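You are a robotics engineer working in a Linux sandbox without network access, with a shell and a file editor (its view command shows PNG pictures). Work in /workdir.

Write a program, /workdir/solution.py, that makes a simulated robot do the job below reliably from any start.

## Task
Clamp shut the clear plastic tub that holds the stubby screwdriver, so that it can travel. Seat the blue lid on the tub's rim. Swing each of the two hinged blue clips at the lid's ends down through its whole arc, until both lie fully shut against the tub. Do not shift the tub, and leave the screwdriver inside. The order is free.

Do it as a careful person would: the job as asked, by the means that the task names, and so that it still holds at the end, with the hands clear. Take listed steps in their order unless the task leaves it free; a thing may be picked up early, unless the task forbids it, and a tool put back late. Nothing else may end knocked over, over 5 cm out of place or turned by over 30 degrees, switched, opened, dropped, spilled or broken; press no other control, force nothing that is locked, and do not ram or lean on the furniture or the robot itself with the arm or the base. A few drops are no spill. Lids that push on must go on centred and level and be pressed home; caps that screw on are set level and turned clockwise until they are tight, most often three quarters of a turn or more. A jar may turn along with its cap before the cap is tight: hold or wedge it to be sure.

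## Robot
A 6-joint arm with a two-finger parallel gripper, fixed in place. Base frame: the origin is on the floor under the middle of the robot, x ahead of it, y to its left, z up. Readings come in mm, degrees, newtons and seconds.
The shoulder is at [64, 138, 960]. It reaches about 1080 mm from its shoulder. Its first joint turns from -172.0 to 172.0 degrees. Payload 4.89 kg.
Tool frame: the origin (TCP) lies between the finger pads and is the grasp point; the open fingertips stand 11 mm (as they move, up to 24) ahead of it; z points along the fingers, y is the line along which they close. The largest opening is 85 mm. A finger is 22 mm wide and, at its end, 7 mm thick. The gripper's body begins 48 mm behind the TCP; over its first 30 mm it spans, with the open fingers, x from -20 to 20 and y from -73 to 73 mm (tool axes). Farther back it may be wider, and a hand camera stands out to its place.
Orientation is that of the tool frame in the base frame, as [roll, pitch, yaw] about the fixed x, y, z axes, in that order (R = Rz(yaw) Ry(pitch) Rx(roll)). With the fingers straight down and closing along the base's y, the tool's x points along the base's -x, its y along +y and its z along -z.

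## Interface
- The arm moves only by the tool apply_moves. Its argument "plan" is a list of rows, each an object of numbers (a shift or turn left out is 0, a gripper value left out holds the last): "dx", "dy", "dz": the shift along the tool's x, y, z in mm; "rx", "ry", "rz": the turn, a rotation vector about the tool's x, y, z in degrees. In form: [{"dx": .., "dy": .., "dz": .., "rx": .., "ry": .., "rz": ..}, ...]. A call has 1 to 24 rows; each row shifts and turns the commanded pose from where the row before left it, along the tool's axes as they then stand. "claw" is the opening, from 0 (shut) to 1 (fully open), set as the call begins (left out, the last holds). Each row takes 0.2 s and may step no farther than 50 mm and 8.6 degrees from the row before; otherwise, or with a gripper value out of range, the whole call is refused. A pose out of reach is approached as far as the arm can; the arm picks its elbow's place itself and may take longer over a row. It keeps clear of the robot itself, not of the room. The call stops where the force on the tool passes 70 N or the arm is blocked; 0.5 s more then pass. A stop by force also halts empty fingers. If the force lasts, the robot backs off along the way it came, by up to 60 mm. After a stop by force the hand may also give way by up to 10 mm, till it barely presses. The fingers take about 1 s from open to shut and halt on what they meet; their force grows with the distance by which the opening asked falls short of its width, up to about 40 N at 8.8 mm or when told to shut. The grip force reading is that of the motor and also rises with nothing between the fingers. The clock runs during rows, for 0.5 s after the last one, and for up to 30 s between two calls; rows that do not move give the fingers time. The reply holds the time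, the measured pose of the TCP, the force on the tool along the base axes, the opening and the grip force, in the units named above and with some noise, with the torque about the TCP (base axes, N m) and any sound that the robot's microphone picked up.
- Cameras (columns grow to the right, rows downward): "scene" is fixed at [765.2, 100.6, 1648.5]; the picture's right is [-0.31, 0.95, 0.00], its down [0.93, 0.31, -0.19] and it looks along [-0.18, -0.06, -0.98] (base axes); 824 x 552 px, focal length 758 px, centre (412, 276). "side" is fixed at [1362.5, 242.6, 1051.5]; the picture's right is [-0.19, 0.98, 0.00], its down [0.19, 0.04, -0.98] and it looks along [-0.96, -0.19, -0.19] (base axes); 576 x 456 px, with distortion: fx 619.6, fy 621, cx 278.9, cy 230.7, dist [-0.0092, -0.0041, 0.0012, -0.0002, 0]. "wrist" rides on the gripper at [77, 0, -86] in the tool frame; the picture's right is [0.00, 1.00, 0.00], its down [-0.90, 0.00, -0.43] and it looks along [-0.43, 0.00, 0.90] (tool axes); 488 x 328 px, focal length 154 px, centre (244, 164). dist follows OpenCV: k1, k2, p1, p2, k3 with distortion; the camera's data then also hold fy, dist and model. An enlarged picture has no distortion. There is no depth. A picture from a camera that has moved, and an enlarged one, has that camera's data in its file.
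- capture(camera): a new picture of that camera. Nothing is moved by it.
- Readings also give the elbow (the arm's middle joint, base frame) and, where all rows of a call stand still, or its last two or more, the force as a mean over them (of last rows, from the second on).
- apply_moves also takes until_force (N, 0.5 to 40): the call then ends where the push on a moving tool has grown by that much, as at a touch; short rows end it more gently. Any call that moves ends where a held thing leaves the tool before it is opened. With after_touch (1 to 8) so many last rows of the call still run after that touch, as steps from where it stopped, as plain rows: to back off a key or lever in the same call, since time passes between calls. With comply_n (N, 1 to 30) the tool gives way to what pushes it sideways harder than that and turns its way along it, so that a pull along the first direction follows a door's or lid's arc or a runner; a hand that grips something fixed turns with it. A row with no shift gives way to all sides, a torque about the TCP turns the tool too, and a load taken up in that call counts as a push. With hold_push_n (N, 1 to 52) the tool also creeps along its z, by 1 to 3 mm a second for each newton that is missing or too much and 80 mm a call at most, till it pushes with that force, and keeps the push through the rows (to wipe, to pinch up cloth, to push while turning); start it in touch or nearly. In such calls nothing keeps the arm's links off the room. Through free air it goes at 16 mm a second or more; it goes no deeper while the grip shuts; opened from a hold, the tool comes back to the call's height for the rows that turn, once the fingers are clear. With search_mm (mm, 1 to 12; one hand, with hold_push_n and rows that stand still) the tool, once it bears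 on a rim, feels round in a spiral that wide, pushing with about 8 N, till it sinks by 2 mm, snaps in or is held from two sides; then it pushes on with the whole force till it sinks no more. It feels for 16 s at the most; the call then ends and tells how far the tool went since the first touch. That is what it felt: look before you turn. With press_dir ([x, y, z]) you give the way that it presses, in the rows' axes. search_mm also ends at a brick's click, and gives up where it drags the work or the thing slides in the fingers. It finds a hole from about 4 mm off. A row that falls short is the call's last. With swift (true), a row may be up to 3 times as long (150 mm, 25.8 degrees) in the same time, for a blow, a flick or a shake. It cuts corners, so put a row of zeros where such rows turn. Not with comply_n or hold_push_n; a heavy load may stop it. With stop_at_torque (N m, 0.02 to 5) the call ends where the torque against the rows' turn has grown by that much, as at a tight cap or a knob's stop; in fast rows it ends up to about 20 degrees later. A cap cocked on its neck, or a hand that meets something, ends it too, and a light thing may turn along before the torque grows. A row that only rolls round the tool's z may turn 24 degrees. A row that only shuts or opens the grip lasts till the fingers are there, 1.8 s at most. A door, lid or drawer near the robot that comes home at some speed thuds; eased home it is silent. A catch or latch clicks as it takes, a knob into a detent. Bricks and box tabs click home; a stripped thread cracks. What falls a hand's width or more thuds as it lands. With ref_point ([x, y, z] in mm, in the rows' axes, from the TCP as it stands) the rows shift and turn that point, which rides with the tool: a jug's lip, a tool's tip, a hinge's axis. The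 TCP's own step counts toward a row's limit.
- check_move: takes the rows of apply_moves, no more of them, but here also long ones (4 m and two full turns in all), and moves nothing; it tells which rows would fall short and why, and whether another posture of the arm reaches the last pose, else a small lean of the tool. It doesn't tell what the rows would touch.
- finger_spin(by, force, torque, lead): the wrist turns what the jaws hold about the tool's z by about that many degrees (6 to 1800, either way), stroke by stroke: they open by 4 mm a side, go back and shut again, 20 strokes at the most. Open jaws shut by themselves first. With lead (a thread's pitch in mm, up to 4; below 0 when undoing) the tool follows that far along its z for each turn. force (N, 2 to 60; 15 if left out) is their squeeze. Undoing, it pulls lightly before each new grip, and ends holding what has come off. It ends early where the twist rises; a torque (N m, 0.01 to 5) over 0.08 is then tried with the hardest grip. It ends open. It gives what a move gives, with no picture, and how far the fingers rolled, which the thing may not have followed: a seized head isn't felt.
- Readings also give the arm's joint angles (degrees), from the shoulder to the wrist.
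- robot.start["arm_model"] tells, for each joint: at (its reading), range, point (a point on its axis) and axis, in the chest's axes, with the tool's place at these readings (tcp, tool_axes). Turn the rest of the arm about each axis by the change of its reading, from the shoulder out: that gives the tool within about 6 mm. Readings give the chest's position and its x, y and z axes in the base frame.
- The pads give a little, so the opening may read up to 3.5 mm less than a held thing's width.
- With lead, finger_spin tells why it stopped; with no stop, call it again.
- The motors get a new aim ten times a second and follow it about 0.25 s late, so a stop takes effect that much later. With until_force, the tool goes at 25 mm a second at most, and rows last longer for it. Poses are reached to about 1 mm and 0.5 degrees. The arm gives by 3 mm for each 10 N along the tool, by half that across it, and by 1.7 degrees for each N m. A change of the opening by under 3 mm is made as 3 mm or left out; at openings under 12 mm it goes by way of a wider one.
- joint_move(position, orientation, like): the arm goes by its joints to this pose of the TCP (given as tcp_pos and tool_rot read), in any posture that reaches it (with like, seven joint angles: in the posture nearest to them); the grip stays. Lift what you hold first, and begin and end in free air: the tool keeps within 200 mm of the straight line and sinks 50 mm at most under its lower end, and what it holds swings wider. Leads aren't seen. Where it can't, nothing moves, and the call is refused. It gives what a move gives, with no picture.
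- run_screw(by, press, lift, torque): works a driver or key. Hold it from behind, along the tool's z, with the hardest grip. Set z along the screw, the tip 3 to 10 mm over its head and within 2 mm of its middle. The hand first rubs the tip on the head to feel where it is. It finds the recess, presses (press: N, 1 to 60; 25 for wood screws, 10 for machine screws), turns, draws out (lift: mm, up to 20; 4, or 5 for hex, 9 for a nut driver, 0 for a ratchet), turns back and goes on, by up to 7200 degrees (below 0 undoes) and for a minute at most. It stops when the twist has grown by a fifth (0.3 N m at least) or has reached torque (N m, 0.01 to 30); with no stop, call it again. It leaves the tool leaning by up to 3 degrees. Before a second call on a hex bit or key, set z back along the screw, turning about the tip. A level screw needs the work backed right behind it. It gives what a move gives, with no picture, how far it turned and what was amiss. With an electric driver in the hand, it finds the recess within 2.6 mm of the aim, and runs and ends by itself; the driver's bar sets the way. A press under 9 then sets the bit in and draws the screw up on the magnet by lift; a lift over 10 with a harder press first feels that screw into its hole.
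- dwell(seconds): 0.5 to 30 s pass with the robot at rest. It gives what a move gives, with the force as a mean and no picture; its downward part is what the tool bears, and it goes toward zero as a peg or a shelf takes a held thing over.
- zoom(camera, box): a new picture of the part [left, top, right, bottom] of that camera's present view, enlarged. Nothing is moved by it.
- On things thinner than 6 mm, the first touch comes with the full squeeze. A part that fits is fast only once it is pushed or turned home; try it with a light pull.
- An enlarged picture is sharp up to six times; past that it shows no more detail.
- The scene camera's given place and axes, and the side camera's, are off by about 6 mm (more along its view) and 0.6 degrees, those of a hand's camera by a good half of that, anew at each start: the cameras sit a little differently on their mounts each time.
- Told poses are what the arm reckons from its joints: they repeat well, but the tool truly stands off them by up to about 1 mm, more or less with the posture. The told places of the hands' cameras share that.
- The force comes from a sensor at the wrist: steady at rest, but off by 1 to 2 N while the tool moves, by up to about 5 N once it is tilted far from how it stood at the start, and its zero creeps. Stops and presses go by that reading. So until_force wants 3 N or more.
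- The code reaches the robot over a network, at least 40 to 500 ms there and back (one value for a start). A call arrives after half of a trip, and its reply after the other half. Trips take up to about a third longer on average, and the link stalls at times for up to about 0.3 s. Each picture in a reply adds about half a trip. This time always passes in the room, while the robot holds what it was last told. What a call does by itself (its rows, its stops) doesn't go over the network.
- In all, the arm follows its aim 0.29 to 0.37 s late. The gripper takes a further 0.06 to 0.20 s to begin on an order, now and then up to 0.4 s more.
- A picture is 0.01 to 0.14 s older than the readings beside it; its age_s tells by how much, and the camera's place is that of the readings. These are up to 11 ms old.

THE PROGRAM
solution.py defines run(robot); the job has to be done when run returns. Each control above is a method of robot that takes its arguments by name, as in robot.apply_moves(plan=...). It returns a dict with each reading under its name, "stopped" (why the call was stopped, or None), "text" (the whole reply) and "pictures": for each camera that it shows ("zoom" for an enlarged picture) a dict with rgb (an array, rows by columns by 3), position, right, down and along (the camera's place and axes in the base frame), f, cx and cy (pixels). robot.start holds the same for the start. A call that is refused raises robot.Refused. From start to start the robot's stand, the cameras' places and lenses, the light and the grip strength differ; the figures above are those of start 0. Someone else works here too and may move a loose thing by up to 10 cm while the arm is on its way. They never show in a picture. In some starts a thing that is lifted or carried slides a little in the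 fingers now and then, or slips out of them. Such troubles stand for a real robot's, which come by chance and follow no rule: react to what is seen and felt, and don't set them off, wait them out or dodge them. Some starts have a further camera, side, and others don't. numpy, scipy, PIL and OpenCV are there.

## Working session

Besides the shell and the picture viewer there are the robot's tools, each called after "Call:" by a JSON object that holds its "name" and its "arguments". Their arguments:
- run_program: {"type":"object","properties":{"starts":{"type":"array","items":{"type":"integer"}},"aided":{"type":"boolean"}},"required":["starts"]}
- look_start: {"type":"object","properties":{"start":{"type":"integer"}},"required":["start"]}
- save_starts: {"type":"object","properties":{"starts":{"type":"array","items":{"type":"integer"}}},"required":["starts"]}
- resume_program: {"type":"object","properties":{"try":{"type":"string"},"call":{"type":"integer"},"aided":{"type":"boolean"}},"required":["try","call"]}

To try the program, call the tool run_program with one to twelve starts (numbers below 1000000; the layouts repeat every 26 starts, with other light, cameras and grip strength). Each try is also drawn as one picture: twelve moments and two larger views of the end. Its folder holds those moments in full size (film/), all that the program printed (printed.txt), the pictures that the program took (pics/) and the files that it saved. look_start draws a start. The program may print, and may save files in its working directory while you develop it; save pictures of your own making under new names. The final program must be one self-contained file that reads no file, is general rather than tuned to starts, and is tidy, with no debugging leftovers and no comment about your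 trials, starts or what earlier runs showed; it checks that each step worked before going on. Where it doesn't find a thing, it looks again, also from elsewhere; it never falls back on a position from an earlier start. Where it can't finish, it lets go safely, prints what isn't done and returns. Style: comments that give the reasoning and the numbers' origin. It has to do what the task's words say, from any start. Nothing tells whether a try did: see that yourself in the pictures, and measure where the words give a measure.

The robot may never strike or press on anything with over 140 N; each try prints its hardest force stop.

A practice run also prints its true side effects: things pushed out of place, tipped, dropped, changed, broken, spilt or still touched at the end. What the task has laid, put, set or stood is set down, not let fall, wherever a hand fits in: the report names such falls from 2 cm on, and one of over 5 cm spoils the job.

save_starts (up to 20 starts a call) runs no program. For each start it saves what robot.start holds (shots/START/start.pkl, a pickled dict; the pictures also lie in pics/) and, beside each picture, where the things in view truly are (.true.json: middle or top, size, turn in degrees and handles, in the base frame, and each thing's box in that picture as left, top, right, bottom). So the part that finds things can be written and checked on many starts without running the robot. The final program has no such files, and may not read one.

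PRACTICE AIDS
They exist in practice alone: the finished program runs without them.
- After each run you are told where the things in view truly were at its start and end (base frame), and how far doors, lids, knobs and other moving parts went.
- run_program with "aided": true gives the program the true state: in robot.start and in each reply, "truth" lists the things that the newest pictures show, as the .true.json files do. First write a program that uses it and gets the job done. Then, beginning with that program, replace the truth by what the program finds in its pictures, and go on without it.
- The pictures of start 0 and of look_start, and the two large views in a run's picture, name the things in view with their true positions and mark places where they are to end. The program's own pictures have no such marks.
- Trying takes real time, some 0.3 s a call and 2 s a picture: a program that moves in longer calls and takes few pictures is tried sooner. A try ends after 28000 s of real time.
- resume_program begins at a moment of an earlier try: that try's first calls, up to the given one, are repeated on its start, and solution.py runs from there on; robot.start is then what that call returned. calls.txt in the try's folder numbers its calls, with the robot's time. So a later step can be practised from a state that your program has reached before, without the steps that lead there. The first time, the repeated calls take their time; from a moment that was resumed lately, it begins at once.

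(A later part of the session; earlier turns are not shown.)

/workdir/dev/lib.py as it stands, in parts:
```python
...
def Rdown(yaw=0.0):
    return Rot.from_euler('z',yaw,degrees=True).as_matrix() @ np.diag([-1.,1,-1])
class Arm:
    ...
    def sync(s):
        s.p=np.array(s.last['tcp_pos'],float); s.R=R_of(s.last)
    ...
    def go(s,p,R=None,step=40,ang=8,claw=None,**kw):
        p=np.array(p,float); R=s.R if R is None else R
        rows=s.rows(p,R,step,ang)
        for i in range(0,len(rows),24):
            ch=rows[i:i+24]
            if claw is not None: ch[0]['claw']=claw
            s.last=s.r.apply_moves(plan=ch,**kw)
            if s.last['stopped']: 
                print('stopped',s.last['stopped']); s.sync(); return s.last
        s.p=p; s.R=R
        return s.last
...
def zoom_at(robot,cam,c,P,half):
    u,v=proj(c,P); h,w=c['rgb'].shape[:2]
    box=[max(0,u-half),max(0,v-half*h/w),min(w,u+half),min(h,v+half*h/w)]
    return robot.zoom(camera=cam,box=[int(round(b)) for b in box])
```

Call:
{"name": "run_program", "arguments": {"starts": [0], "aided": true}}

```text
start 0: the program ran to its end; ended at 6 s after 14 calls; force stops 0; side effects: none; picture: runs/003_start0/film.png
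truly, at the start (base frame, mm): spares tub middle [770.0, 250.0, 790.0], turned -90.0 degrees; right lid clip middle [740.0, -95.0, 767.0], turned to 99.9 degrees (shut 0.0, open 100.0); left lid clip middle [740.0, 95.0, 767.0], turned to 99.9 degrees (shut 0.0, open 100.0); tub lid middle [740.0, 0.0, 763.0], turned -90.0 degrees; stubby screwdriver middle [770.0, 250.0, 778.0], turned -90.0 degrees; third propeller nut middle [928.0, -106.0, 869.0], turned -90.0 degrees; third motor middle [928.0, -106.0, 834.0], turned to 0.0 degrees (shut 0.0, open 360.0)
truly, at the end (base frame, mm): spares tub middle [770.0, 250.0, 790.0], turned -90.0 degrees; right lid clip middle [740.0, -95.0, 767.0], turned to 99.9 degrees (shut 0.0, open 100.0); left lid clip middle [740.0, 95.0, 767.0], turned to 99.9 degrees (shut 0.0, open 100.0); stubby screwdriver middle [770.0, 250.0, 778.0], turned -90.0 degrees; usb supply plug middle [980.0, 210.0, 783.0], turned -90.0 degrees; tub lid middle [740.0, 0.0, 763.0], turned -90.0 degrees; cell checker middle [1025.0, 325.0, 770.0], turned -78.0 degrees; servo tester mains plug middle [1035.0, 460.0, 785.0], turned -90.0 degrees; servo tester mains cord middle [994.0, 499.0, 770.0]; bench scale tare button middle [916.0, 566.0, 779.0], slid to -0.0 (shut 0.0, open 2.0); third propeller nut middle [928.0, -106.0, 869.0], turned -90.0 degrees; third motor middle [928.0, -106.0, 834.0], turned to 0.0 degrees (shut 0.0, open 360.0); fireproof charging mat middle [1125.0, 345.0, 762.0], turned -90.0 degrees; white notebook middle [1171.0, 212.0, 766.0], turned 4.0 degrees
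truly, parts that move: right lid clip turns from 0 (shut) to 100 (open) degrees: 99.9 at the start, 99.9 to 99.9 on the way, 99.9 at the end; left lid clip turns from 0 (shut) to 100 (open) degrees: 99.9 at the start, 99.9 to 99.9 on the way, 99.9 at the end; third motor turns from 0 (shut) to 360 (open) degrees: 0 at the start, 0 to 0 on the way, 0 at the end; notebook cover turns from 0 (shut) to 180 (open) degrees: -0 at the start, -0 to -0 on the way, -0 at the end; bench scale tare button slides from 0 (shut) to 2 (open) mm: -0 at the start, -0 to -0 on the way, -0 at the end
time_s: 3.2
tcp_pos: [720.3, -0.1, 900.2]
tool_rot: [180.0, -0.2, -180.0]
ft_force: [-0.2, 0.1, -0.2]
wrist_torque: [-0.03, -0.03, 0.03]
gripper_width: 85.3
grasp_force: 0.0
joint angles: [-11.7, 28.7, 0.0, 90.2, 118.8, 90.0, -11.7]
elbow: [260.9, -35.1, 1333.0]
joints allow a turn about the tool's z of: [180.0, -160.0]
chest position: [-0.1, -0.1, 960.0]
chest axes: [[1.0, -0.0001, 0.0], [0.0001, 1.0, 0.0], [0.0, 0.0, 1.0]]
dict_keys(['stopped', 'text', 'time_s', 'tcp_pos', 'tool_rot', 'ft_force', 'wrist_torque', 'gripper_width', 'grasp_force', 'joint angles', 'elbow', "joints allow a turn about the tool's z of", 'chest position', 'chest axes', 'truth', 'pictures']) dict_keys([])
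taken
2.03 times; it has an f, cx and cy of its own (328, 488, 3)
```

```bash
cd /workdir; ls -R runs/003_start0; cat runs/003_start0/calls.txt; cat > dev/mont.py <<'E'
import sys,cv2,numpy as np
out=sys.argv[1]; nc=int(sys.argv[2]); W=int(sys.argv[3]); ims=[]
for f in sys.argv[4:]:
    im=cv2.imread(f); H=int(W*0.7)
    s=min(W/im.shape[1],H/im.shape[0])
    im=cv2.resize(im,None,fx=s,fy=s,interpolation=cv2.INTER_AREA if s<1 else cv2.INTER_CUBIC)
    c=np.zeros((H,W,3),np.uint8); c[:min(H,im.shape[0]),:min(W,im.shape[1])]=im[:H,:W]
    cv2.putText(c,'/'.join(f.split('/')[-3:]),(4,14),0,0.45,(0,0,255),1); ims.append(c)
while len(ims)%nc: ims.append(ims[0]*0)
cv2.imwrite(out,np.vstack([np.hstack(ims[i:i+nc]) for i in range(0,len(ims),nc)]))
E
python3 dev/mont.py /tmp/a.png 2 760 $(ls runs/003_start0/pics/*zoom*.png | head -8)
```

```text
runs/003_start0:
calls.txt
film
film.png
pics
printed.txt
solution.py

runs/003_start0/film:
00_0s.png
01_0s.png
02_0s.png
03_6s.png
04_6s.png
05_6s.png
06_6s.png
07_6s.png
08_6s.png
09_6s.png
10_6s.png
11_6s.png

runs/003_start0/pics:
000_scene.json
000_scene.png
000_side.json
000_side.png
000_wrist.json
000_wrist.png
001_zoom.json
001_zoom.png
002_zoom.json
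002_zoom.png
003_zoom.json
003_zoom.png
004_zoom.json
004_zoom.png
005_zoom.json
005_zoom.png
006_zoom.json
006_zoom.png
007_zoom.json
007_zoom.png
008_zoom.json
008_zoom.png
010_wrist.json
010_wrist.png
011_zoom.json
011_zoom.png
014_wrist.json
014_wrist.png
015_zoom.json
015_zoom.png
1 0.1 s zoom
2 0.3 s zoom
3 0.4 s zoom
4 0.6 s zoom
5 0.7 s zoom
6 0.9 s zoom
7 1.0 s zoom
8 1.2 s zoom
9 3.2 s apply_moves
10 3.3 s capture
11 3.5 s zoom
12 5.7 s apply_moves
13 5.8 s capture
14 5.9 s zoom
```

View /tmp/a.png

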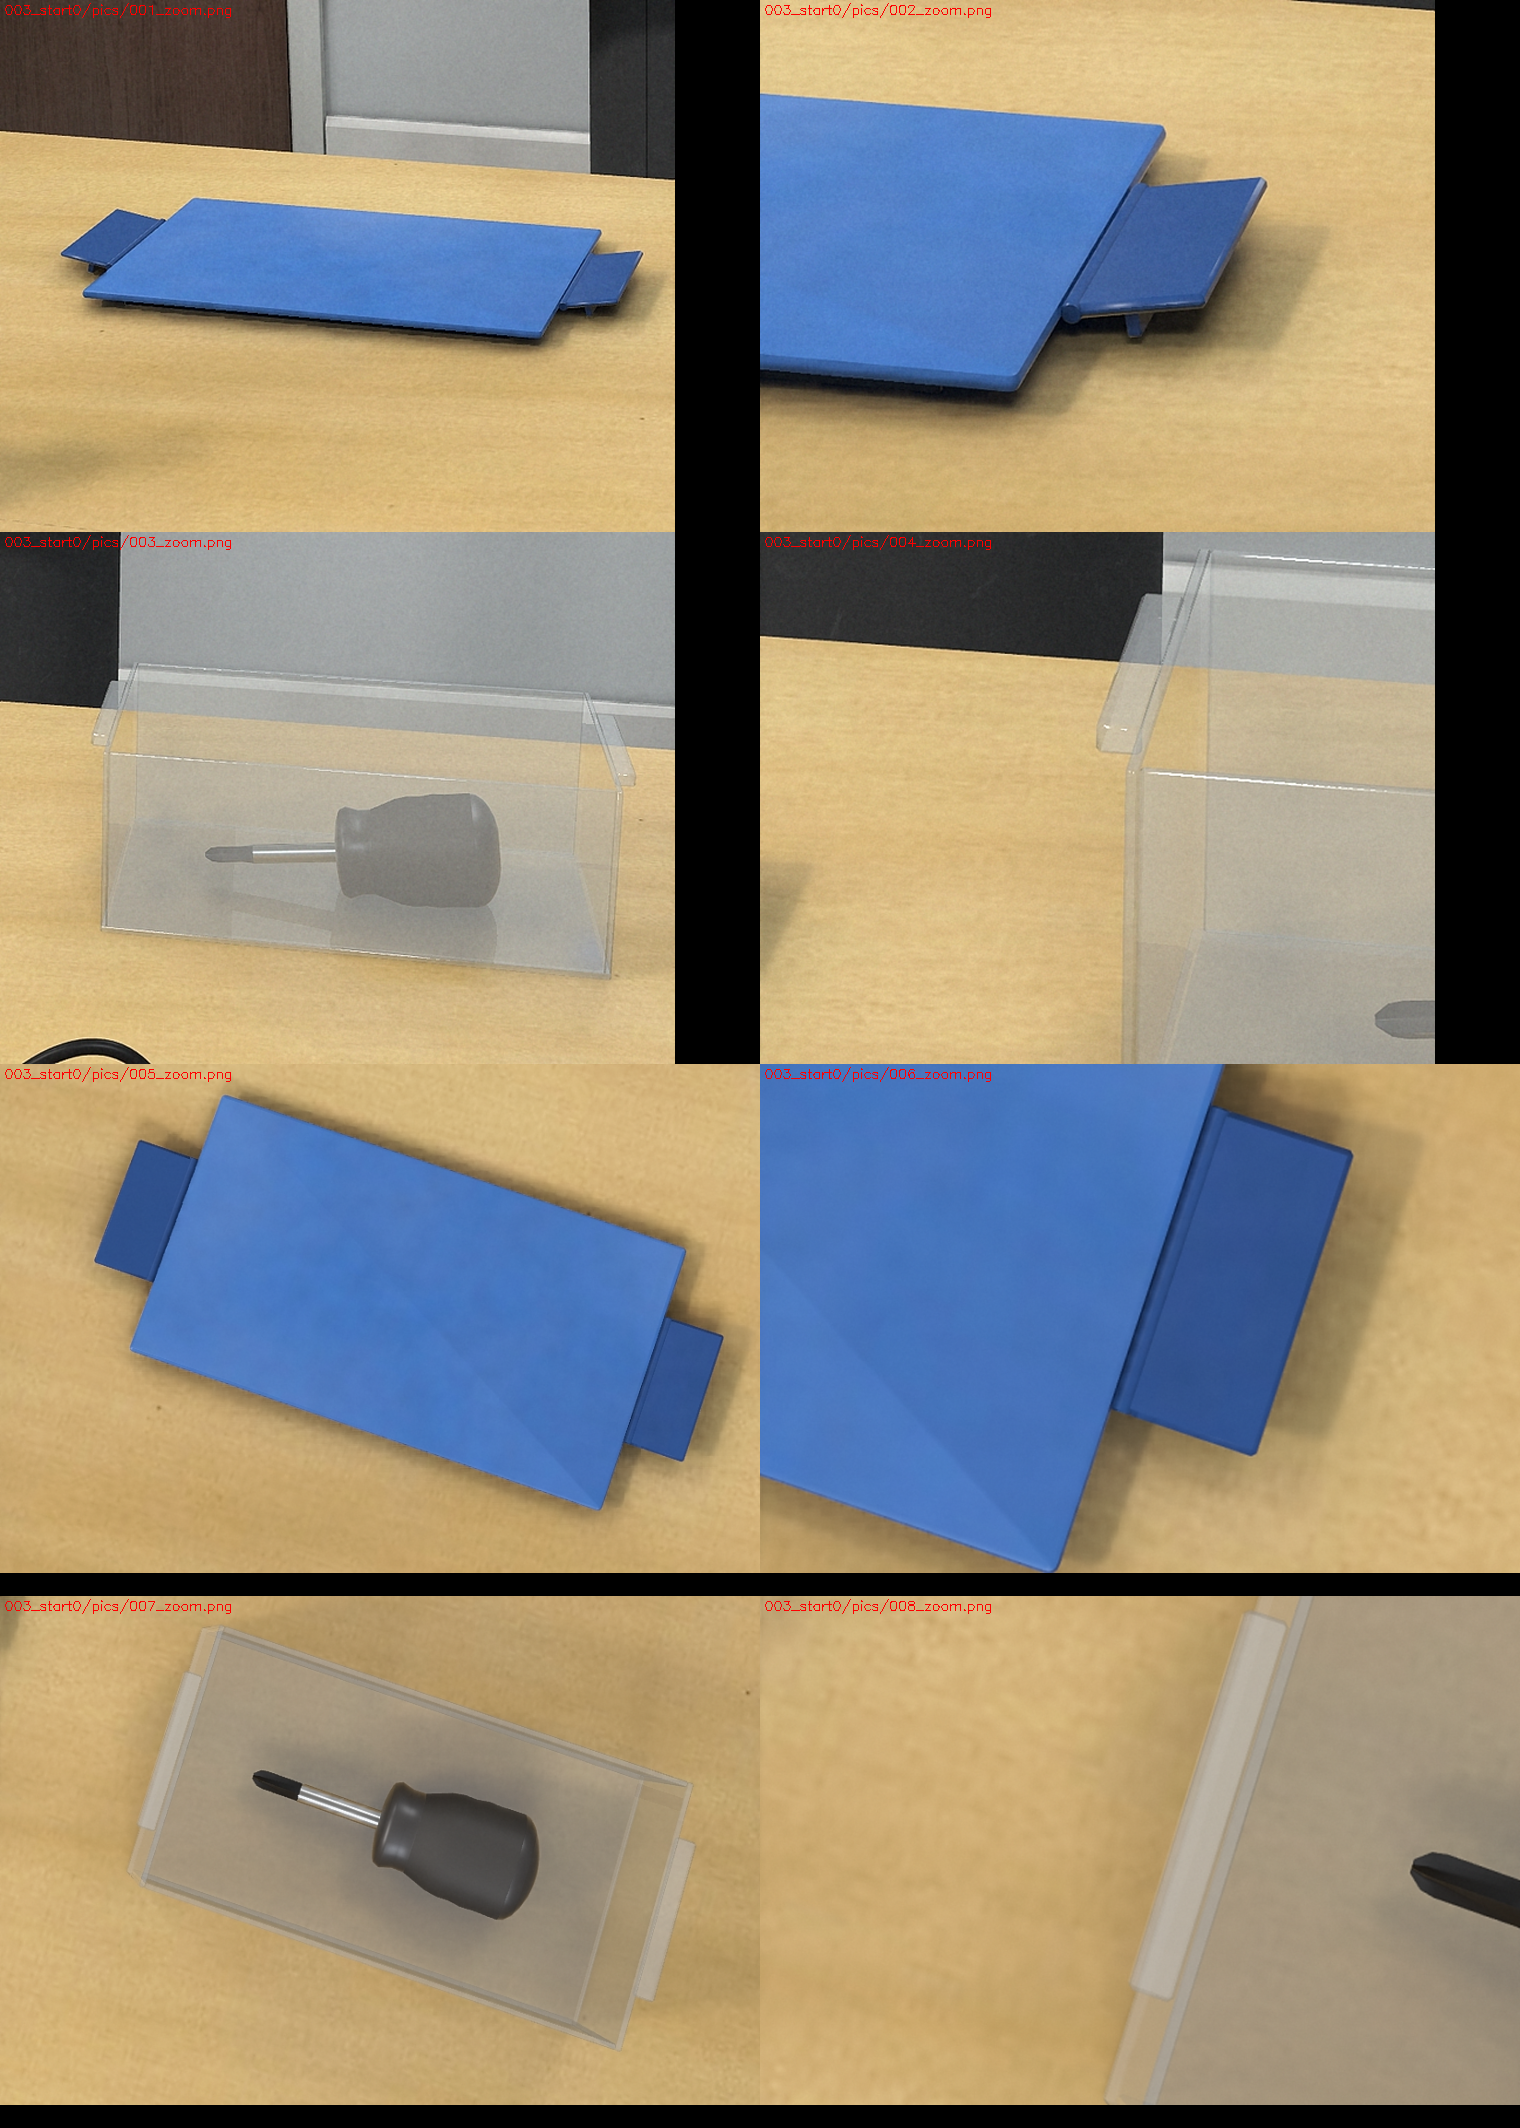

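```bash
cd /workdir; python3 dev/mont.py /tmp/a.png 2 760 runs/003_start0/pics/01[0-5]*.png
cat > dev/e2.py <<'E'
def run(robot):
    a=Arm(robot)
    st=robot.start
    def show(r):
        print(r['time_s'],r['tcp_pos'],r['tool_rot'],r['ft_force'],r['wrist_torque'],r['gripper_width'],r['grasp_force'],r['stopped'])
    def tr():
        r=zoom_at(robot,'side',st['pictures']['side'],[740,0,790],130)
        for t in r['truth']['things'] if isinstance(r['truth'],dict) else r['truth']:
            if 'lid' in t['name']: print('   ',t)
    show(a.go([740,-97.5,850],Rdown(-90),claw=0.7))
    show(a.go([740,-97.5,800]))
    r=a.go([740,-97.5,770],step=2,until_force=4); show(r); print(r['text'])
    z=r['tcp_pos'][2]
    show(a.go([740,-97.5,z+5]))
    tr()
    show(robot.apply_moves(plan=[{'claw':0.0}]+[{}]*4))
    tr()
    for dz in (10,20,40,60):
        show(a.go([740,-97.5,z+5+dz],step=5))
        tr()
    show(robot.dwell(seconds=3)); tr()
    robot.capture(camera='wrist')
    show(a.go([740,-97.5,z+5],step=5))
    tr()
    show(robot.apply_moves(plan=[{'claw':0.7}]+[{}]*4))
    show(a.go([740,-97.5,850]))
E
cat dev/lib.py dev/e2.py > solution.py
```

```text
(no output)
```

View /tmp/a.png

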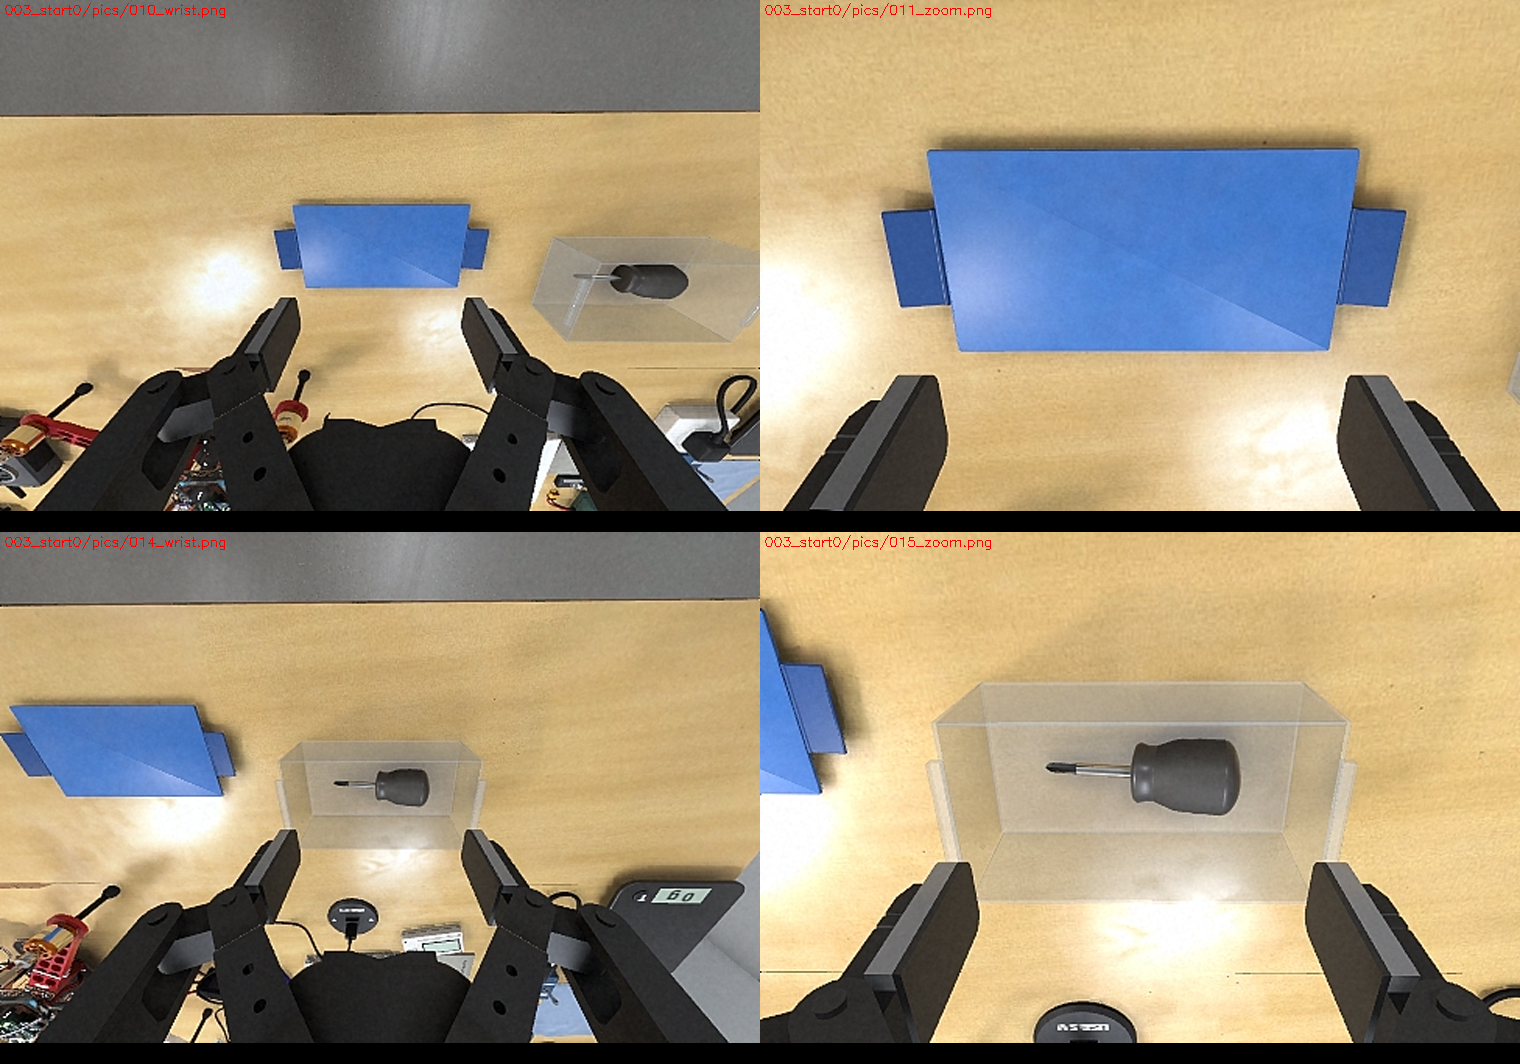

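Call:
{"name": "run_program", "arguments": {"starts": [0], "aided": true}}

```text
start 0: the program crashed; ended at 0 s after 1 calls; force stops 0; side effects: none; picture: runs/004_start0/film.png
truly, at the start (base frame, mm): spares tub middle [770.0, 250.0, 790.0], turned -90.0 degrees; right lid clip middle [740.0, -95.0, 767.0], turned to 99.9 degrees (shut 0.0, open 100.0); left lid clip middle [740.0, 95.0, 767.0], turned to 99.9 degrees (shut 0.0, open 100.0); tub lid middle [740.0, 0.0, 763.0], turned -90.0 degrees; stubby screwdriver middle [770.0, 250.0, 778.0], turned -90.0 degrees; third propeller nut middle [928.0, -106.0, 869.0], turned -90.0 degrees; third motor middle [928.0, -106.0, 834.0], turned to 0.0 degrees (shut 0.0, open 360.0)
truly, at the end (base frame, mm): spares tub middle [770.0, 250.0, 790.0], turned -90.0 degrees; right lid clip middle [740.0, -95.0, 767.0], turned to 99.9 degrees (shut 0.0, open 100.0); left lid clip middle [740.0, 95.0, 767.0], turned to 99.9 degrees (shut 0.0, open 100.0); tub lid middle [740.0, 0.0, 763.0], turned -90.0 degrees; stubby screwdriver middle [770.0, 250.0, 778.0], turned -90.0 degrees; third propeller nut middle [928.0, -106.0, 869.0], turned -90.0 degrees; third motor middle [928.0, -106.0, 834.0], turned to 0.0 degrees (shut 0.0, open 360.0)
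truly, parts that move: right lid clip turns from 0 (shut) to 100 (open) degrees: 99.9 at the start, 99.9 to 99.9 on the way, 99.9 at the end; left lid clip turns from 0 (shut) to 100 (open) degrees: 99.9 at the start, 99.9 to 99.9 on the way, 99.9 at the end; third motor turns from 0 (shut) to 360 (open) degrees: 0 at the start, 0 to 0 on the way, 0 at the end
Traceback (most recent call last):
  File "solution.py", line 50, in run
    show(a.go([740,-97.5,850],Rdown(-90),claw=0.7))
         ~~~~^^^^^^^^^^^^^^^^^^^^^^^^^^^^^^^^^^^^^
  File "solution.py", line 28, in go
    s.last=s.r.apply_moves(plan=ch,**kw)
           ~~~~~~~~~~~~~~~^^^^^^^^^^^^^^
Refused: a row must be an object with the names that the interface gives
```

```bash
cd /workdir; python3 - <<'E'
s=open('dev/lib.py').read()
s=s.replace("if claw is not None: ch[0]['claw']=claw","if claw is not None: kw['claw']=claw")
open('dev/lib.py','w').write(s)
s=open('dev/e2.py').read()
s=s.replace("plan=[{'claw':0.0}]+[{}]*4","plan=[{'dx':0}]*5,claw=0.0").replace("plan=[{'claw':0.7}]+[{}]*4","plan=[{'dx':0}]*5,claw=0.7")
open('dev/e2.py','w').write(s)
E
cat dev/lib.py dev/e2.py > solution.py
```

```text
(no output)
```

Call:
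{"name": "run_program", "arguments": {"starts": [0], "aided": true}}

```text
start 0: the program ran to its end; ended at 28 s after 22 calls; force stops 0; side effects: none; picture: runs/005_start0/film.png
truly, at the start (base frame, mm): spares tub middle [770.0, 250.0, 790.0], turned -90.0 degrees; right lid clip middle [740.0, -95.0, 767.0], turned to 99.9 degrees (shut 0.0, open 100.0); left lid clip middle [740.0, 95.0, 767.0], turned to 99.9 degrees (shut 0.0, open 100.0); tub lid middle [740.0, 0.0, 763.0], turned -90.0 degrees; stubby screwdriver middle [770.0, 250.0, 778.0], turned -90.0 degrees; third propeller nut middle [928.0, -106.0, 869.0], turned -90.0 degrees; third motor middle [928.0, -106.0, 834.0], turned to 0.0 degrees (shut 0.0, open 360.0)
truly, at the end (base frame, mm): spares tub middle [770.0, 250.0, 790.0], turned -90.0 degrees; right lid clip middle [740.0, -95.0, 767.0], turned to 99.9 degrees (shut 0.0, open 100.0); left lid clip middle [740.0, 95.0, 767.0], turned to 100.0 degrees (shut 0.0, open 100.0); tub lid middle [740.0, 0.0, 763.0], turned -90.0 degrees; third motor middle [928.0, -106.0, 834.0], turned to 0.0 degrees (shut 0.0, open 360.0); third propeller nut middle [928.0, -106.0, 869.0], turned -90.0 degrees; black motor screw middle [1021.0, -83.0, 763.0], turned 145.0 degrees; radio module middle [1019.0, -255.0, 844.0], turned -40.0 degrees; stubby screwdriver middle [770.0, 250.0, 778.0], turned -90.0 degrees; quadcopter drone middle [1100.0, -250.0, 811.0], turned -40.0 degrees
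truly, parts that move: right lid clip turns from 0 (shut) to 100 (open) degrees: 99.9 at the start, 98.1 to 99.9 on the way, 99.9 at the end; left lid clip turns from 0 (shut) to 100 (open) degrees: 99.9 at the start, 99.9 to 100 on the way, 100 at the end; third motor turns from 0 (shut) to 360 (open) degrees: 0 at the start, 0 to 0 on the way, 0 at the end; fourth motor turns from 0 (shut) to 360 (open) degrees: 0 at the start, 0 to 0 on the way, 0 at the end
740.0, 95.0, 800.0], 'handles': [[740.0, 103.0, 802.0]], 'moves': 'turns', 'axis': [1.0, 0.0, 0.0], 'pivot': [740.0, 85.0, 800.0], 'now': 100.0, 'shut_open': [0.0, 100.0]}
    {'name': 'tub lid', 'centre': [740.0, 0.0, 800.0], 'size': [168.0, 92.0, 7.0], 'yaw': -90.0, 'tilt': 2, 'foot_top_z': [794.0, 807.0]}
17.5 [739.4, -97.5, 843.3] [179.9, 0.1, 90.1] [0.2, -0.3, -1.3] [-0.01, 0.01, 0.03] 43.9 39.4 None
    {'name': 'right lid clip', 'centre': [740.0, -95.0, 826.0], 'handles': [[740.0, -103.0, 828.0]], 'moves': 'turns', 'axis': [-1.0, 0.0, 0.0], 'pivot': [740.0, -85.0, 825.0], 'now': 98.1, 'shut_open': [0.0, 100.0]}
    {'name': 'left lid clip', 'centre': [740.0, 95.0, 821.0], 'handles': [[740.0, 103.0, 822.0]], 'moves': 'turns', 'axis': [1.0, 0.0, 0.0], 'pivot': [740.0, 85.0, 820.0], 'now': 100.0, 'shut_open': [0.0, 100.0]}
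    {'name': 'tub lid', 'centre': [740.0, 0.0, 820.0], 'size': [168.0, 92.0, 7.0], 'yaw': -90.0, 'tilt': 2, 'foot_top_z': [814.0, 827.0]}
21.2 [739.4, -97.5, 843.3] [179.9, 0.1, 90.1] [0.2, -0.4, -1.2] [0.0, 0.02, 0.03] 43.9 38.8 None
    {'name': 'right lid clip', 'centre': [740.0, -95.0, 826.0], 'handles': [[740.0, -103.0, 828.0]], 'moves': 'turns', 'axis': [-1.0, 0.0, 0.0], 'pivot': [740.0, -86.0, 825.0], 'now': 98.1, 'shut_open': [0.0, 100.0]}
    {'name': 'left lid clip', 'centre': [740.0, 95.0, 820.0], 'handles': [[740.0, 103.0, 822.0]], 'moves': 'turns', 'axis': [1.0, 0.0, 0.0], 'pivot': [740.0, 85.0, 820.0], 'now': 100.0, 'shut_open': [0.0, 100.0]}
    {'name': 'tub lid', 'centre': [740.0, 0.0, 820.0], 'size': [168.0, 92.0, 7.0], 'yaw': -90.0, 'tilt': 2, 'foot_top_z': [814.0, 827.0]}
24.7 [739.8, -97.3, 783.9] [179.9, 0.0, 90.1] [0.2, -0.1, -0.3] [0.02, 0.03, 0.05] 43.9 39.0 None
    {'name': 'right lid clip', 'centre': [740.0, -95.0, 767.0], 'handles': [[740.0, -103.0, 769.0]], 'moves': 'turns', 'axis': [-1.0, 0.0, 0.0], 'pivot': [740.0, -86.0, 766.0], 'now': 99.9, 'shut_open': [0.0, 100.0]}
    {'name': 'left lid clip', 'centre': [740.0, 95.0, 767.0], 'handles': [[740.0, 103.0, 769.0]], 'moves': 'turns', 'axis': [1.0, 0.0, 0.0], 'pivot': [740.0, 85.0, 766.0], 'now': 100.0, 'shut_open': [0.0, 100.0]}
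    {'name': 'tub lid', 'centre': [740.0, 0.0, 764.0], 'size': [168.0, 92.0, 7.0], 'yaw': -90.0, 'tilt': 0, 'foot_top_z': [760.0, 767.0]}
27.0 [739.8, -97.3, 783.9] [179.9, 0.0, 90.1] [0.3, 0.0, -0.1] [0.0, 0.01, 0.04] 59.8 0.0 None
28.2 [739.5, -97.3, 849.7] [179.9, 0.1, 90.1] [0.4, -0.5, -0.9] [0.09, 0.04, 0.01] 59.8 0.0 None
```

```bash
cd /workdir; grep -v "clip'" runs/005_start0/printed.txt | cut -c1-200; ls runs/005_start0/pics; python3 dev/mont.py /tmp/a.png 2 760 runs/005_start0/pics/*wrist.png $(ls runs/005_start0/pics/*zoom.png | sed -n '2p;7p')
```

```text
3.2 [740.6, -97.4, 850.2] [179.9, 0.0, 90.2] [0.0, -0.3, -0.2] [0.01, -0.01, 0.04] 59.0 0.0 None
4.4 [740.9, -97.5, 800.8] [-180.0, 0.0, 90.1] [0.2, -0.3, 0.0] [0.06, 0.02, 0.04] 59.0 0.1 None
stopped stopped in row 14: the force on the tool changed by as much as was asked; the commanded pose now lies on the row's line, as far along as the tool got
7.7 [741.1, -97.4, 778.8] [-180.0, 0.0, 90.1] [0.1, -0.4, 0.9] [0.03, 0.02, 0.03] 59.0 0.6 stopped in row 14: the force on the tool changed by as much as was asked; the commanded pose now lies on the 
time_s: 7.7
tcp_pos: [741.1, -97.4, 778.8]
tool_rot: [-180.0, 0.0, 90.1]
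ft_force: [0.1, -0.4, 0.9]
wrist_torque: [0.03, 0.02, 0.03]
gripper_width: 59.0
grasp_force: 0.6
joint angles: [-19.4, 41.2, 0.0, 90.1, 131.3, 90.0, 70.5]
elbow: [327.0, -86.1, 1280.0]
joints allow a turn about the tool's z of: [100.0, -240.0]
chest position: [-0.1, -0.1, 960.0]
chest axes: [[1.0, 0.0, 0.0], [0.0, 1.0, 0.0], [0.0, 0.0, 1.0]]
stopped in row 14: the force on the tool changed by as much as was asked; the commanded pose now lies on the row's line, as far along as the tool got
8.7 [739.9, -97.6, 783.5] [179.9, 0.1, 90.1] [0.1, -0.5, -0.3] [0.06, 0.01, 0.02] 59.0 0.0 None
    {'name': 'tub lid', 'centre': [740.0, 0.0, 763.0], 'size': [168.0, 92.0, 7.0], 'yaw': -90.0, 'tilt': 0, 'foot_top_z': [760.0, 767.0]}
11.2 [739.9, -97.6, 783.6] [179.9, 0.1, 90.1] [0.0, -0.8, -0.4] [0.1, 0.0, 0.03] 43.9 39.8 None
    {'name': 'tub lid', 'centre': [740.0, 0.0, 763.0], 'size': [168.0, 92.0, 7.0], 'yaw': -90.0, 'tilt': 0, 'foot_top_z': [760.0, 767.0]}
12.6 [739.7, -97.5, 793.2] [-180.0, 0.1, 90.1] [0.1, -0.5, -1.3] [0.01, 0.02, 0.02] 43.9 39.1 None
    {'name': 'tub lid', 'centre': [740.0, 0.0, 771.0], 'size': [168.0, 92.0, 7.0], 'yaw': -90.0, 'tilt': 2, 'foot_top_z': [764.0, 777.0]}
14.0 [739.7, -97.6, 803.5] [179.9, 0.1, 90.1] [0.3, -0.1, -1.3] [-0.03, 0.02, 0.03] 43.9 38.9 None
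    {'name': 'tub lid', 'centre': [740.0, 0.0, 780.0], 'size': [168.0, 92.0, 7.0], 'yaw': -90.0, 'tilt': 2, 'foot_top_z': [774.0, 786.0]}
15.8 [739.2, -97.3, 823.6] [179.9, 0.1, 90.1] [-0.1, -0.5, -1.0] [0.03, -0.03, 0.01] 43.9 38.9 None
    {'name': 'tub lid', 'centre': [740.0, 0.0, 800.0], 'size': [168.0, 92.0, 7.0], 'yaw': -90.0, 'tilt': 2, 'foot_top_z': [794.0, 807.0]}
17.5 [739.4, -97.5, 843.3] [179.9, 0.1, 90.1] [0.2, -0.3, -1.3] [-0.01, 0.01, 0.03] 43.9 39.4 None
    {'name': 'tub lid', 'centre': [740.0, 0.0, 820.0], 'size': [168.0, 92.0, 7.0], 'yaw': -90.0, 'tilt': 2, 'foot_top_z': [814.0, 827.0]}
21.2 [739.4, -97.5, 843.3] [179.9, 0.1, 90.1] [0.2, -0.4, -1.2] [0.0, 0.02, 0.03] 43.9 38.8 None
    {'name': 'tub lid', 'centre': [740.0, 0.0, 820.0], 'size': [168.0, 92.0, 7.0], 'yaw': -90.0, 'tilt': 2, 'foot_top_z': [814.0, 827.0]}
24.7 [739.8, -97.3, 783.9] [179.9, 0.0, 90.1] [0.2, -0.1, -0.3] [0.02, 0.03, 0.05] 43.9 39.0 None
    {'name': 'tub lid', 'centre': [740.0, 0.0, 764.0], 'size': [168.0, 92.0, 7.0], 'yaw': -90.0, 'tilt': 0, 'foot_top_z': [760.0, 767.0]}
27.0 [739.8, -97.3, 783.9] [179.9, 0.0, 90.1] [0.3, 0.0, -0.1] [0.0, 0.01, 0.04] 59.8 0.0 None
28.2 [739.5, -97.3, 849.7] [179.9, 0.1, 90.1] [0.4, -0.5, -0.9] [0.09, 0.04, 0.01] 59.8 0.0 None
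000_scene.json
000_scene.png
000_side.json
000_side.png
000_wrist.json
000_wrist.png
006_zoom.json
006_zoom.png
008_zoom.json
008_zoom.png
010_zoom.json
010_zoom.png
013_zoom.json
013_zoom.png
015_zoom.json
015_zoom.png
017_zoom.json
017_zoom.png
020_zoom.json
020_zoom.png
021_wrist.json
021_wrist.png
023_zoom.json
023_zoom.png
```

View /tmp/a.png

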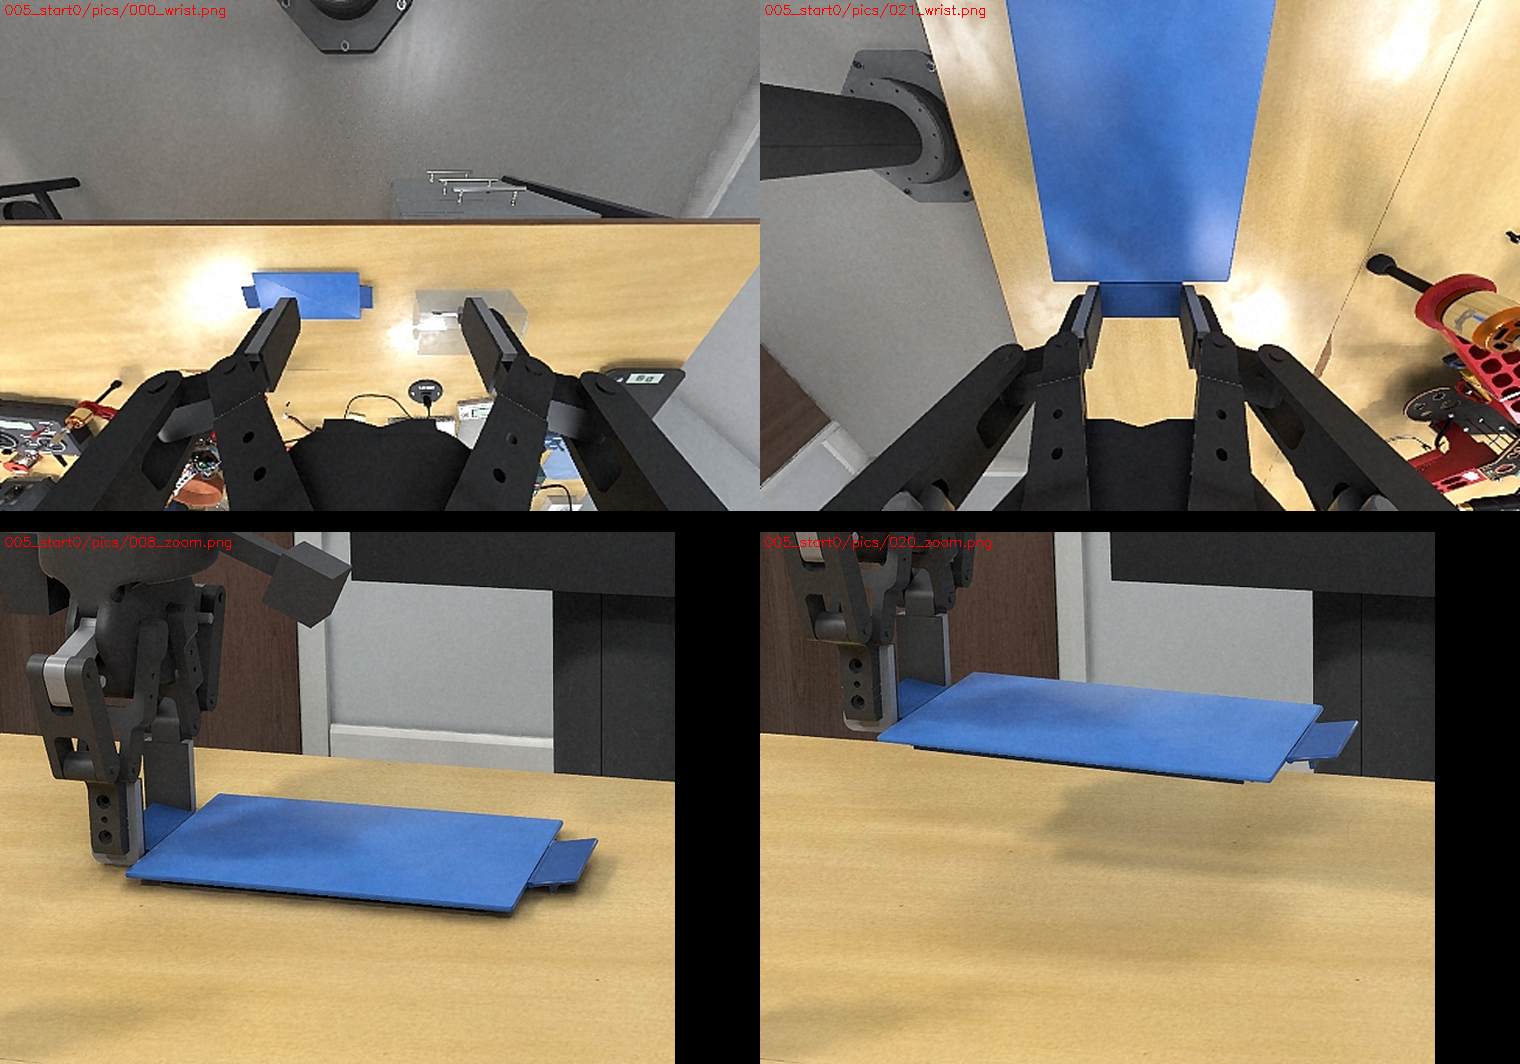

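```bash
cd /workdir; cat >> dev/lib.py <<'E'
def show(r,tag=''):
    print(tag,r['time_s'],r['tcp_pos'],r['tool_rot'],'F',r['ft_force'],'T',r['wrist_torque'],r['gripper_width'],r['grasp_force'],(r['stopped'] or '')[:50],[l for l in r['text'].split('\n') if 'sound' in l or 'click' in l or 'thud' in l or 'heard' in l])
    return r
def truth(r):
    o=[]
    for t in r['truth']['things'] if isinstance(r['truth'],dict) else r['truth']:
        if 'clip' in t['name']: o.append(f"{t['name'][:1]}={t['now']}")
        elif 'tub' in t['name']: o.append(f"{t['name']} {t['centre']} y{t['yaw']} t{t['tilt']} {t['foot_top_z']}")
    print('      ',' | '.join(o))
Z=[{'dx':0}]
E
cat > dev/e3.py <<'E'
def run(robot):
    a=Arm(robot)
    st=robot.start
    def tr(P=[770,250,810],h=120):
        truth(zoom_at(robot,'side',st['pictures']['side'],P,h))
    show(a.go([740,-97.5,850],Rdown(-90),claw=0.7))
    show(a.go([740,-97.5,783.8],step=15))
    show(robot.apply_moves(plan=Z*5,claw=0.0))
    show(a.go([740,-97.5,865],step=10))
    show(a.go([770,152.5,865],step=20))
    tr()
    robot.capture(camera='wrist')
    show(a.go([770,152.5,852],step=5))
    tr([770,330,820],35); tr([770,170,820],35)
    r=show(a.go([770,152.5,836],step=1,until_force=3))
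    tr()
    show(robot.apply_moves(plan=Z*5,claw=0.7))
    show(a.go([770,152.5,880],step=20))
    tr()
    tr([770,330,820],35); tr([770,170,820],35)
    show(a.go([770,250,880],step=20,claw=0))
    r=show(a.go([770,250,835],step=2,until_force=5))
    tr()
    show(robot.apply_moves(plan=Z*8,hold_push_n=30))
    tr()
    a.last=robot.dwell(seconds=.5);a.sync()
    show(a.go([770,250,880],step=20,claw=0))
    tr([770,330,820],35); tr([770,170,820],35)
E
cat dev/lib.py dev/e3.py > solution.py
```

```text
(no output)
```

Call:
{"name": "run_program", "arguments": {"starts": [0], "aided": true}}

```text
start 0: the program ran to its end; ended at 34 s after 26 calls; force stops 0; side effects: none; picture: runs/006_start0/film.png
truly, at the start (base frame, mm): spares tub middle [770.0, 250.0, 790.0], turned -90.0 degrees; right lid clip middle [740.0, -95.0, 767.0], turned to 99.9 degrees (shut 0.0, open 100.0); left lid clip middle [740.0, 95.0, 767.0], turned to 99.9 degrees (shut 0.0, open 100.0); tub lid middle [740.0, 0.0, 763.0], turned -90.0 degrees; stubby screwdriver middle [770.0, 250.0, 778.0], turned -90.0 degrees; third propeller nut middle [928.0, -106.0, 869.0], turned -90.0 degrees; third motor middle [928.0, -106.0, 834.0], turned to 0.0 degrees (shut 0.0, open 360.0)
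truly, at the end (base frame, mm): spares tub middle [771.0, 250.0, 790.0], turned -90.0 degrees; right lid clip middle [771.0, 155.0, 823.0], turned to 100.0 degrees (shut 0.0, open 100.0); left lid clip middle [770.0, 344.0, 823.0], turned to 100.0 degrees (shut 0.0, open 100.0); tub lid middle [770.0, 250.0, 819.0], turned -90.0 degrees; stubby screwdriver middle [771.0, 250.0, 778.0], turned -90.0 degrees; usb supply plug middle [980.0, 210.0, 783.0], turned -90.0 degrees; cell checker middle [1025.0, 325.0, 770.0], turned -78.0 degrees; third propeller nut middle [928.0, -106.0, 869.0], turned -90.0 degrees; third motor middle [928.0, -106.0, 834.0], turned to 0.0 degrees (shut 0.0, open 360.0); yellow note pad middle [1091.0, 54.0, 763.0], turned 73.0 degrees; notebook cover middle [1171.0, 212.0, 773.0], turned to -0.0 degrees (shut 0.0, open 180.0); white notebook middle [1171.0, 212.0, 766.0], turned 4.0 degrees; blue pen middle [1159.0, 99.0, 765.0], turned -163.0 degrees; black flight battery middle [1131.0, 7.0, 777.0], turned -113.0 degrees
truly, parts that move: right lid clip turns from 0 (shut) to 100 (open) degrees: 99.9 at the start, 98.1 to 100 on the way, 100 at the end; left lid clip turns from 0 (shut) to 100 (open) degrees: 99.9 at the start, 99.9 to 100 on the way, 100 at the end; third motor turns from 0 (shut) to 360 (open) degrees: 0 at the start, 0 to 0 on the way, 0 at the end; fourth motor turns from 0 (shut) to 360 (open) degrees: 0 at the start, 0 to 0 on the way, 0 at the end; notebook cover turns from 0 (shut) to 180 (open) degrees: -0 at the start, -0 to -0 on the way, -0 at the end; top drawer unit drawer slides from 0 (shut) to 455 (open) mm: 0 at the start, 0 to 0 on the way, 0 at the end
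res tub [770.0, 250.0, 790.0] y-90.0 t0 [760.0, 820.0] | r=99.9 | l=100.0 | tub lid [770.0, 249.0, 819.0] y-90.0 t0 [816.0, 823.0] | stubby screwdriver [770.0, 250.0, 778.0] y-90.0 t0 [762.0, 795.0]
 21.1 [769.3, 152.2, 840.8] [179.8, -0.1, 90.1] F [0.1, -0.6, 0.0] T [0.07, 0.01, 0.03] 60.1 0.2  ['heard: snap']
 22.3 [770.7, 152.4, 879.8] [179.8, -0.1, 90.1] F [-0.1, 0.0, -0.8] T [-0.01, -0.02, -0.01] 60.1 0.1  []
       spares tub [770.0, 250.0, 790.0] y-90.0 t0 [760.0, 820.0] | r=99.9 | l=100.0 | tub lid [770.0, 249.0, 819.0] y-90.0 t0 [816.0, 823.0] | stubby screwdriver [770.0, 250.0, 778.0] y-90.0 t0 [762.0, 795.0]
       spares tub [770.0, 250.0, 790.0] y-90.0 t0 [760.0, 820.0] | r=99.9 | l=100.0 | tub lid [770.0, 249.0, 819.0] y-90.0 t0 [816.0, 823.0] | stubby screwdriver [770.0, 250.0, 778.0] y-90.0 t0 [762.0, 795.0]
       spares tub [770.0, 250.0, 790.0] y-90.0 t0 [760.0, 820.0] | r=99.9 | l=100.0 | tub lid [770.0, 249.0, 819.0] y-90.0 t0 [816.0, 823.0] | stubby screwdriver [770.0, 250.0, 778.0] y-90.0 t0 [762.0, 795.0]
 24.5 [770.5, 250.4, 880.1] [179.9, 0.0, 90.0] F [0.4, -0.4, -0.5] T [0.05, 0.02, 0.03] 0.0 30.3  []
stopped stopped in row 19: the force on the tool changed by as much as was asked; the commanded pose now lies on the row's line, as far along as the tool got
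 28.9 [770.5, 250.8, 846.6] [179.8, -0.1, 90.0] F [0.2, -0.6, 0.5] T [0.07, 0.02, 0.03] 0.0 29.8 stopped in row 19: the force on the tool changed b []
       spares tub [770.0, 250.0, 790.0] y-90.0 t0 [760.0, 820.0] | r=99.9 | l=100.0 | tub lid [770.0, 249.0, 819.0] y-90.0 t0 [816.0, 823.0] | stubby screwdriver [770.0, 250.0, 778.0] y-90.0 t0 [762.0, 795.0]
 31.4 [771.1, 250.7, 845.9] [179.5, -0.1, 90.0] F [-7.0, -1.7, 28.7] T [-0.02, 0.18, 0.03] 0.0 30.1  []
       spares tub [771.0, 250.0, 790.0] y-90.0 t0 [760.0, 820.0] | r=100.0 | l=100.0 | tub lid [770.0, 250.0, 819.0] y-90.0 t0 [816.0, 823.0] | stubby screwdriver [771.0, 250.0, 778.0] y-90.0 t0 [762.0, 795.0]
 33.8 [769.4, 249.1, 864.7] [179.8, -0.1, 90.0] F [0.1, 0.2, -0.3] T [-0.04, -0.02, 0.0] 0.0 29.9  []
       spares tub [771.0, 250.0, 790.0] y-90.0 t0 [760.0, 820.0] | r=100.0 | l=100.0 | tub lid [770.0, 250.0, 819.0] y-90.0 t0 [816.0, 823.0] | stubby screwdriver [771.0, 250.0, 778.0] y-90.0 t0 [762.0, 795.0]
       spares tub [771.0, 250.0, 790.0] y-90.0 t0 [760.0, 820.0] | r=100.0 | l=100.0 | tub lid [770.0, 250.0, 819.0] y-90.0 t0 [816.0, 823.0] | stubby screwdriver [771.0, 250.0, 778.0] y-90.0 t0 [762.0, 795.0]
```

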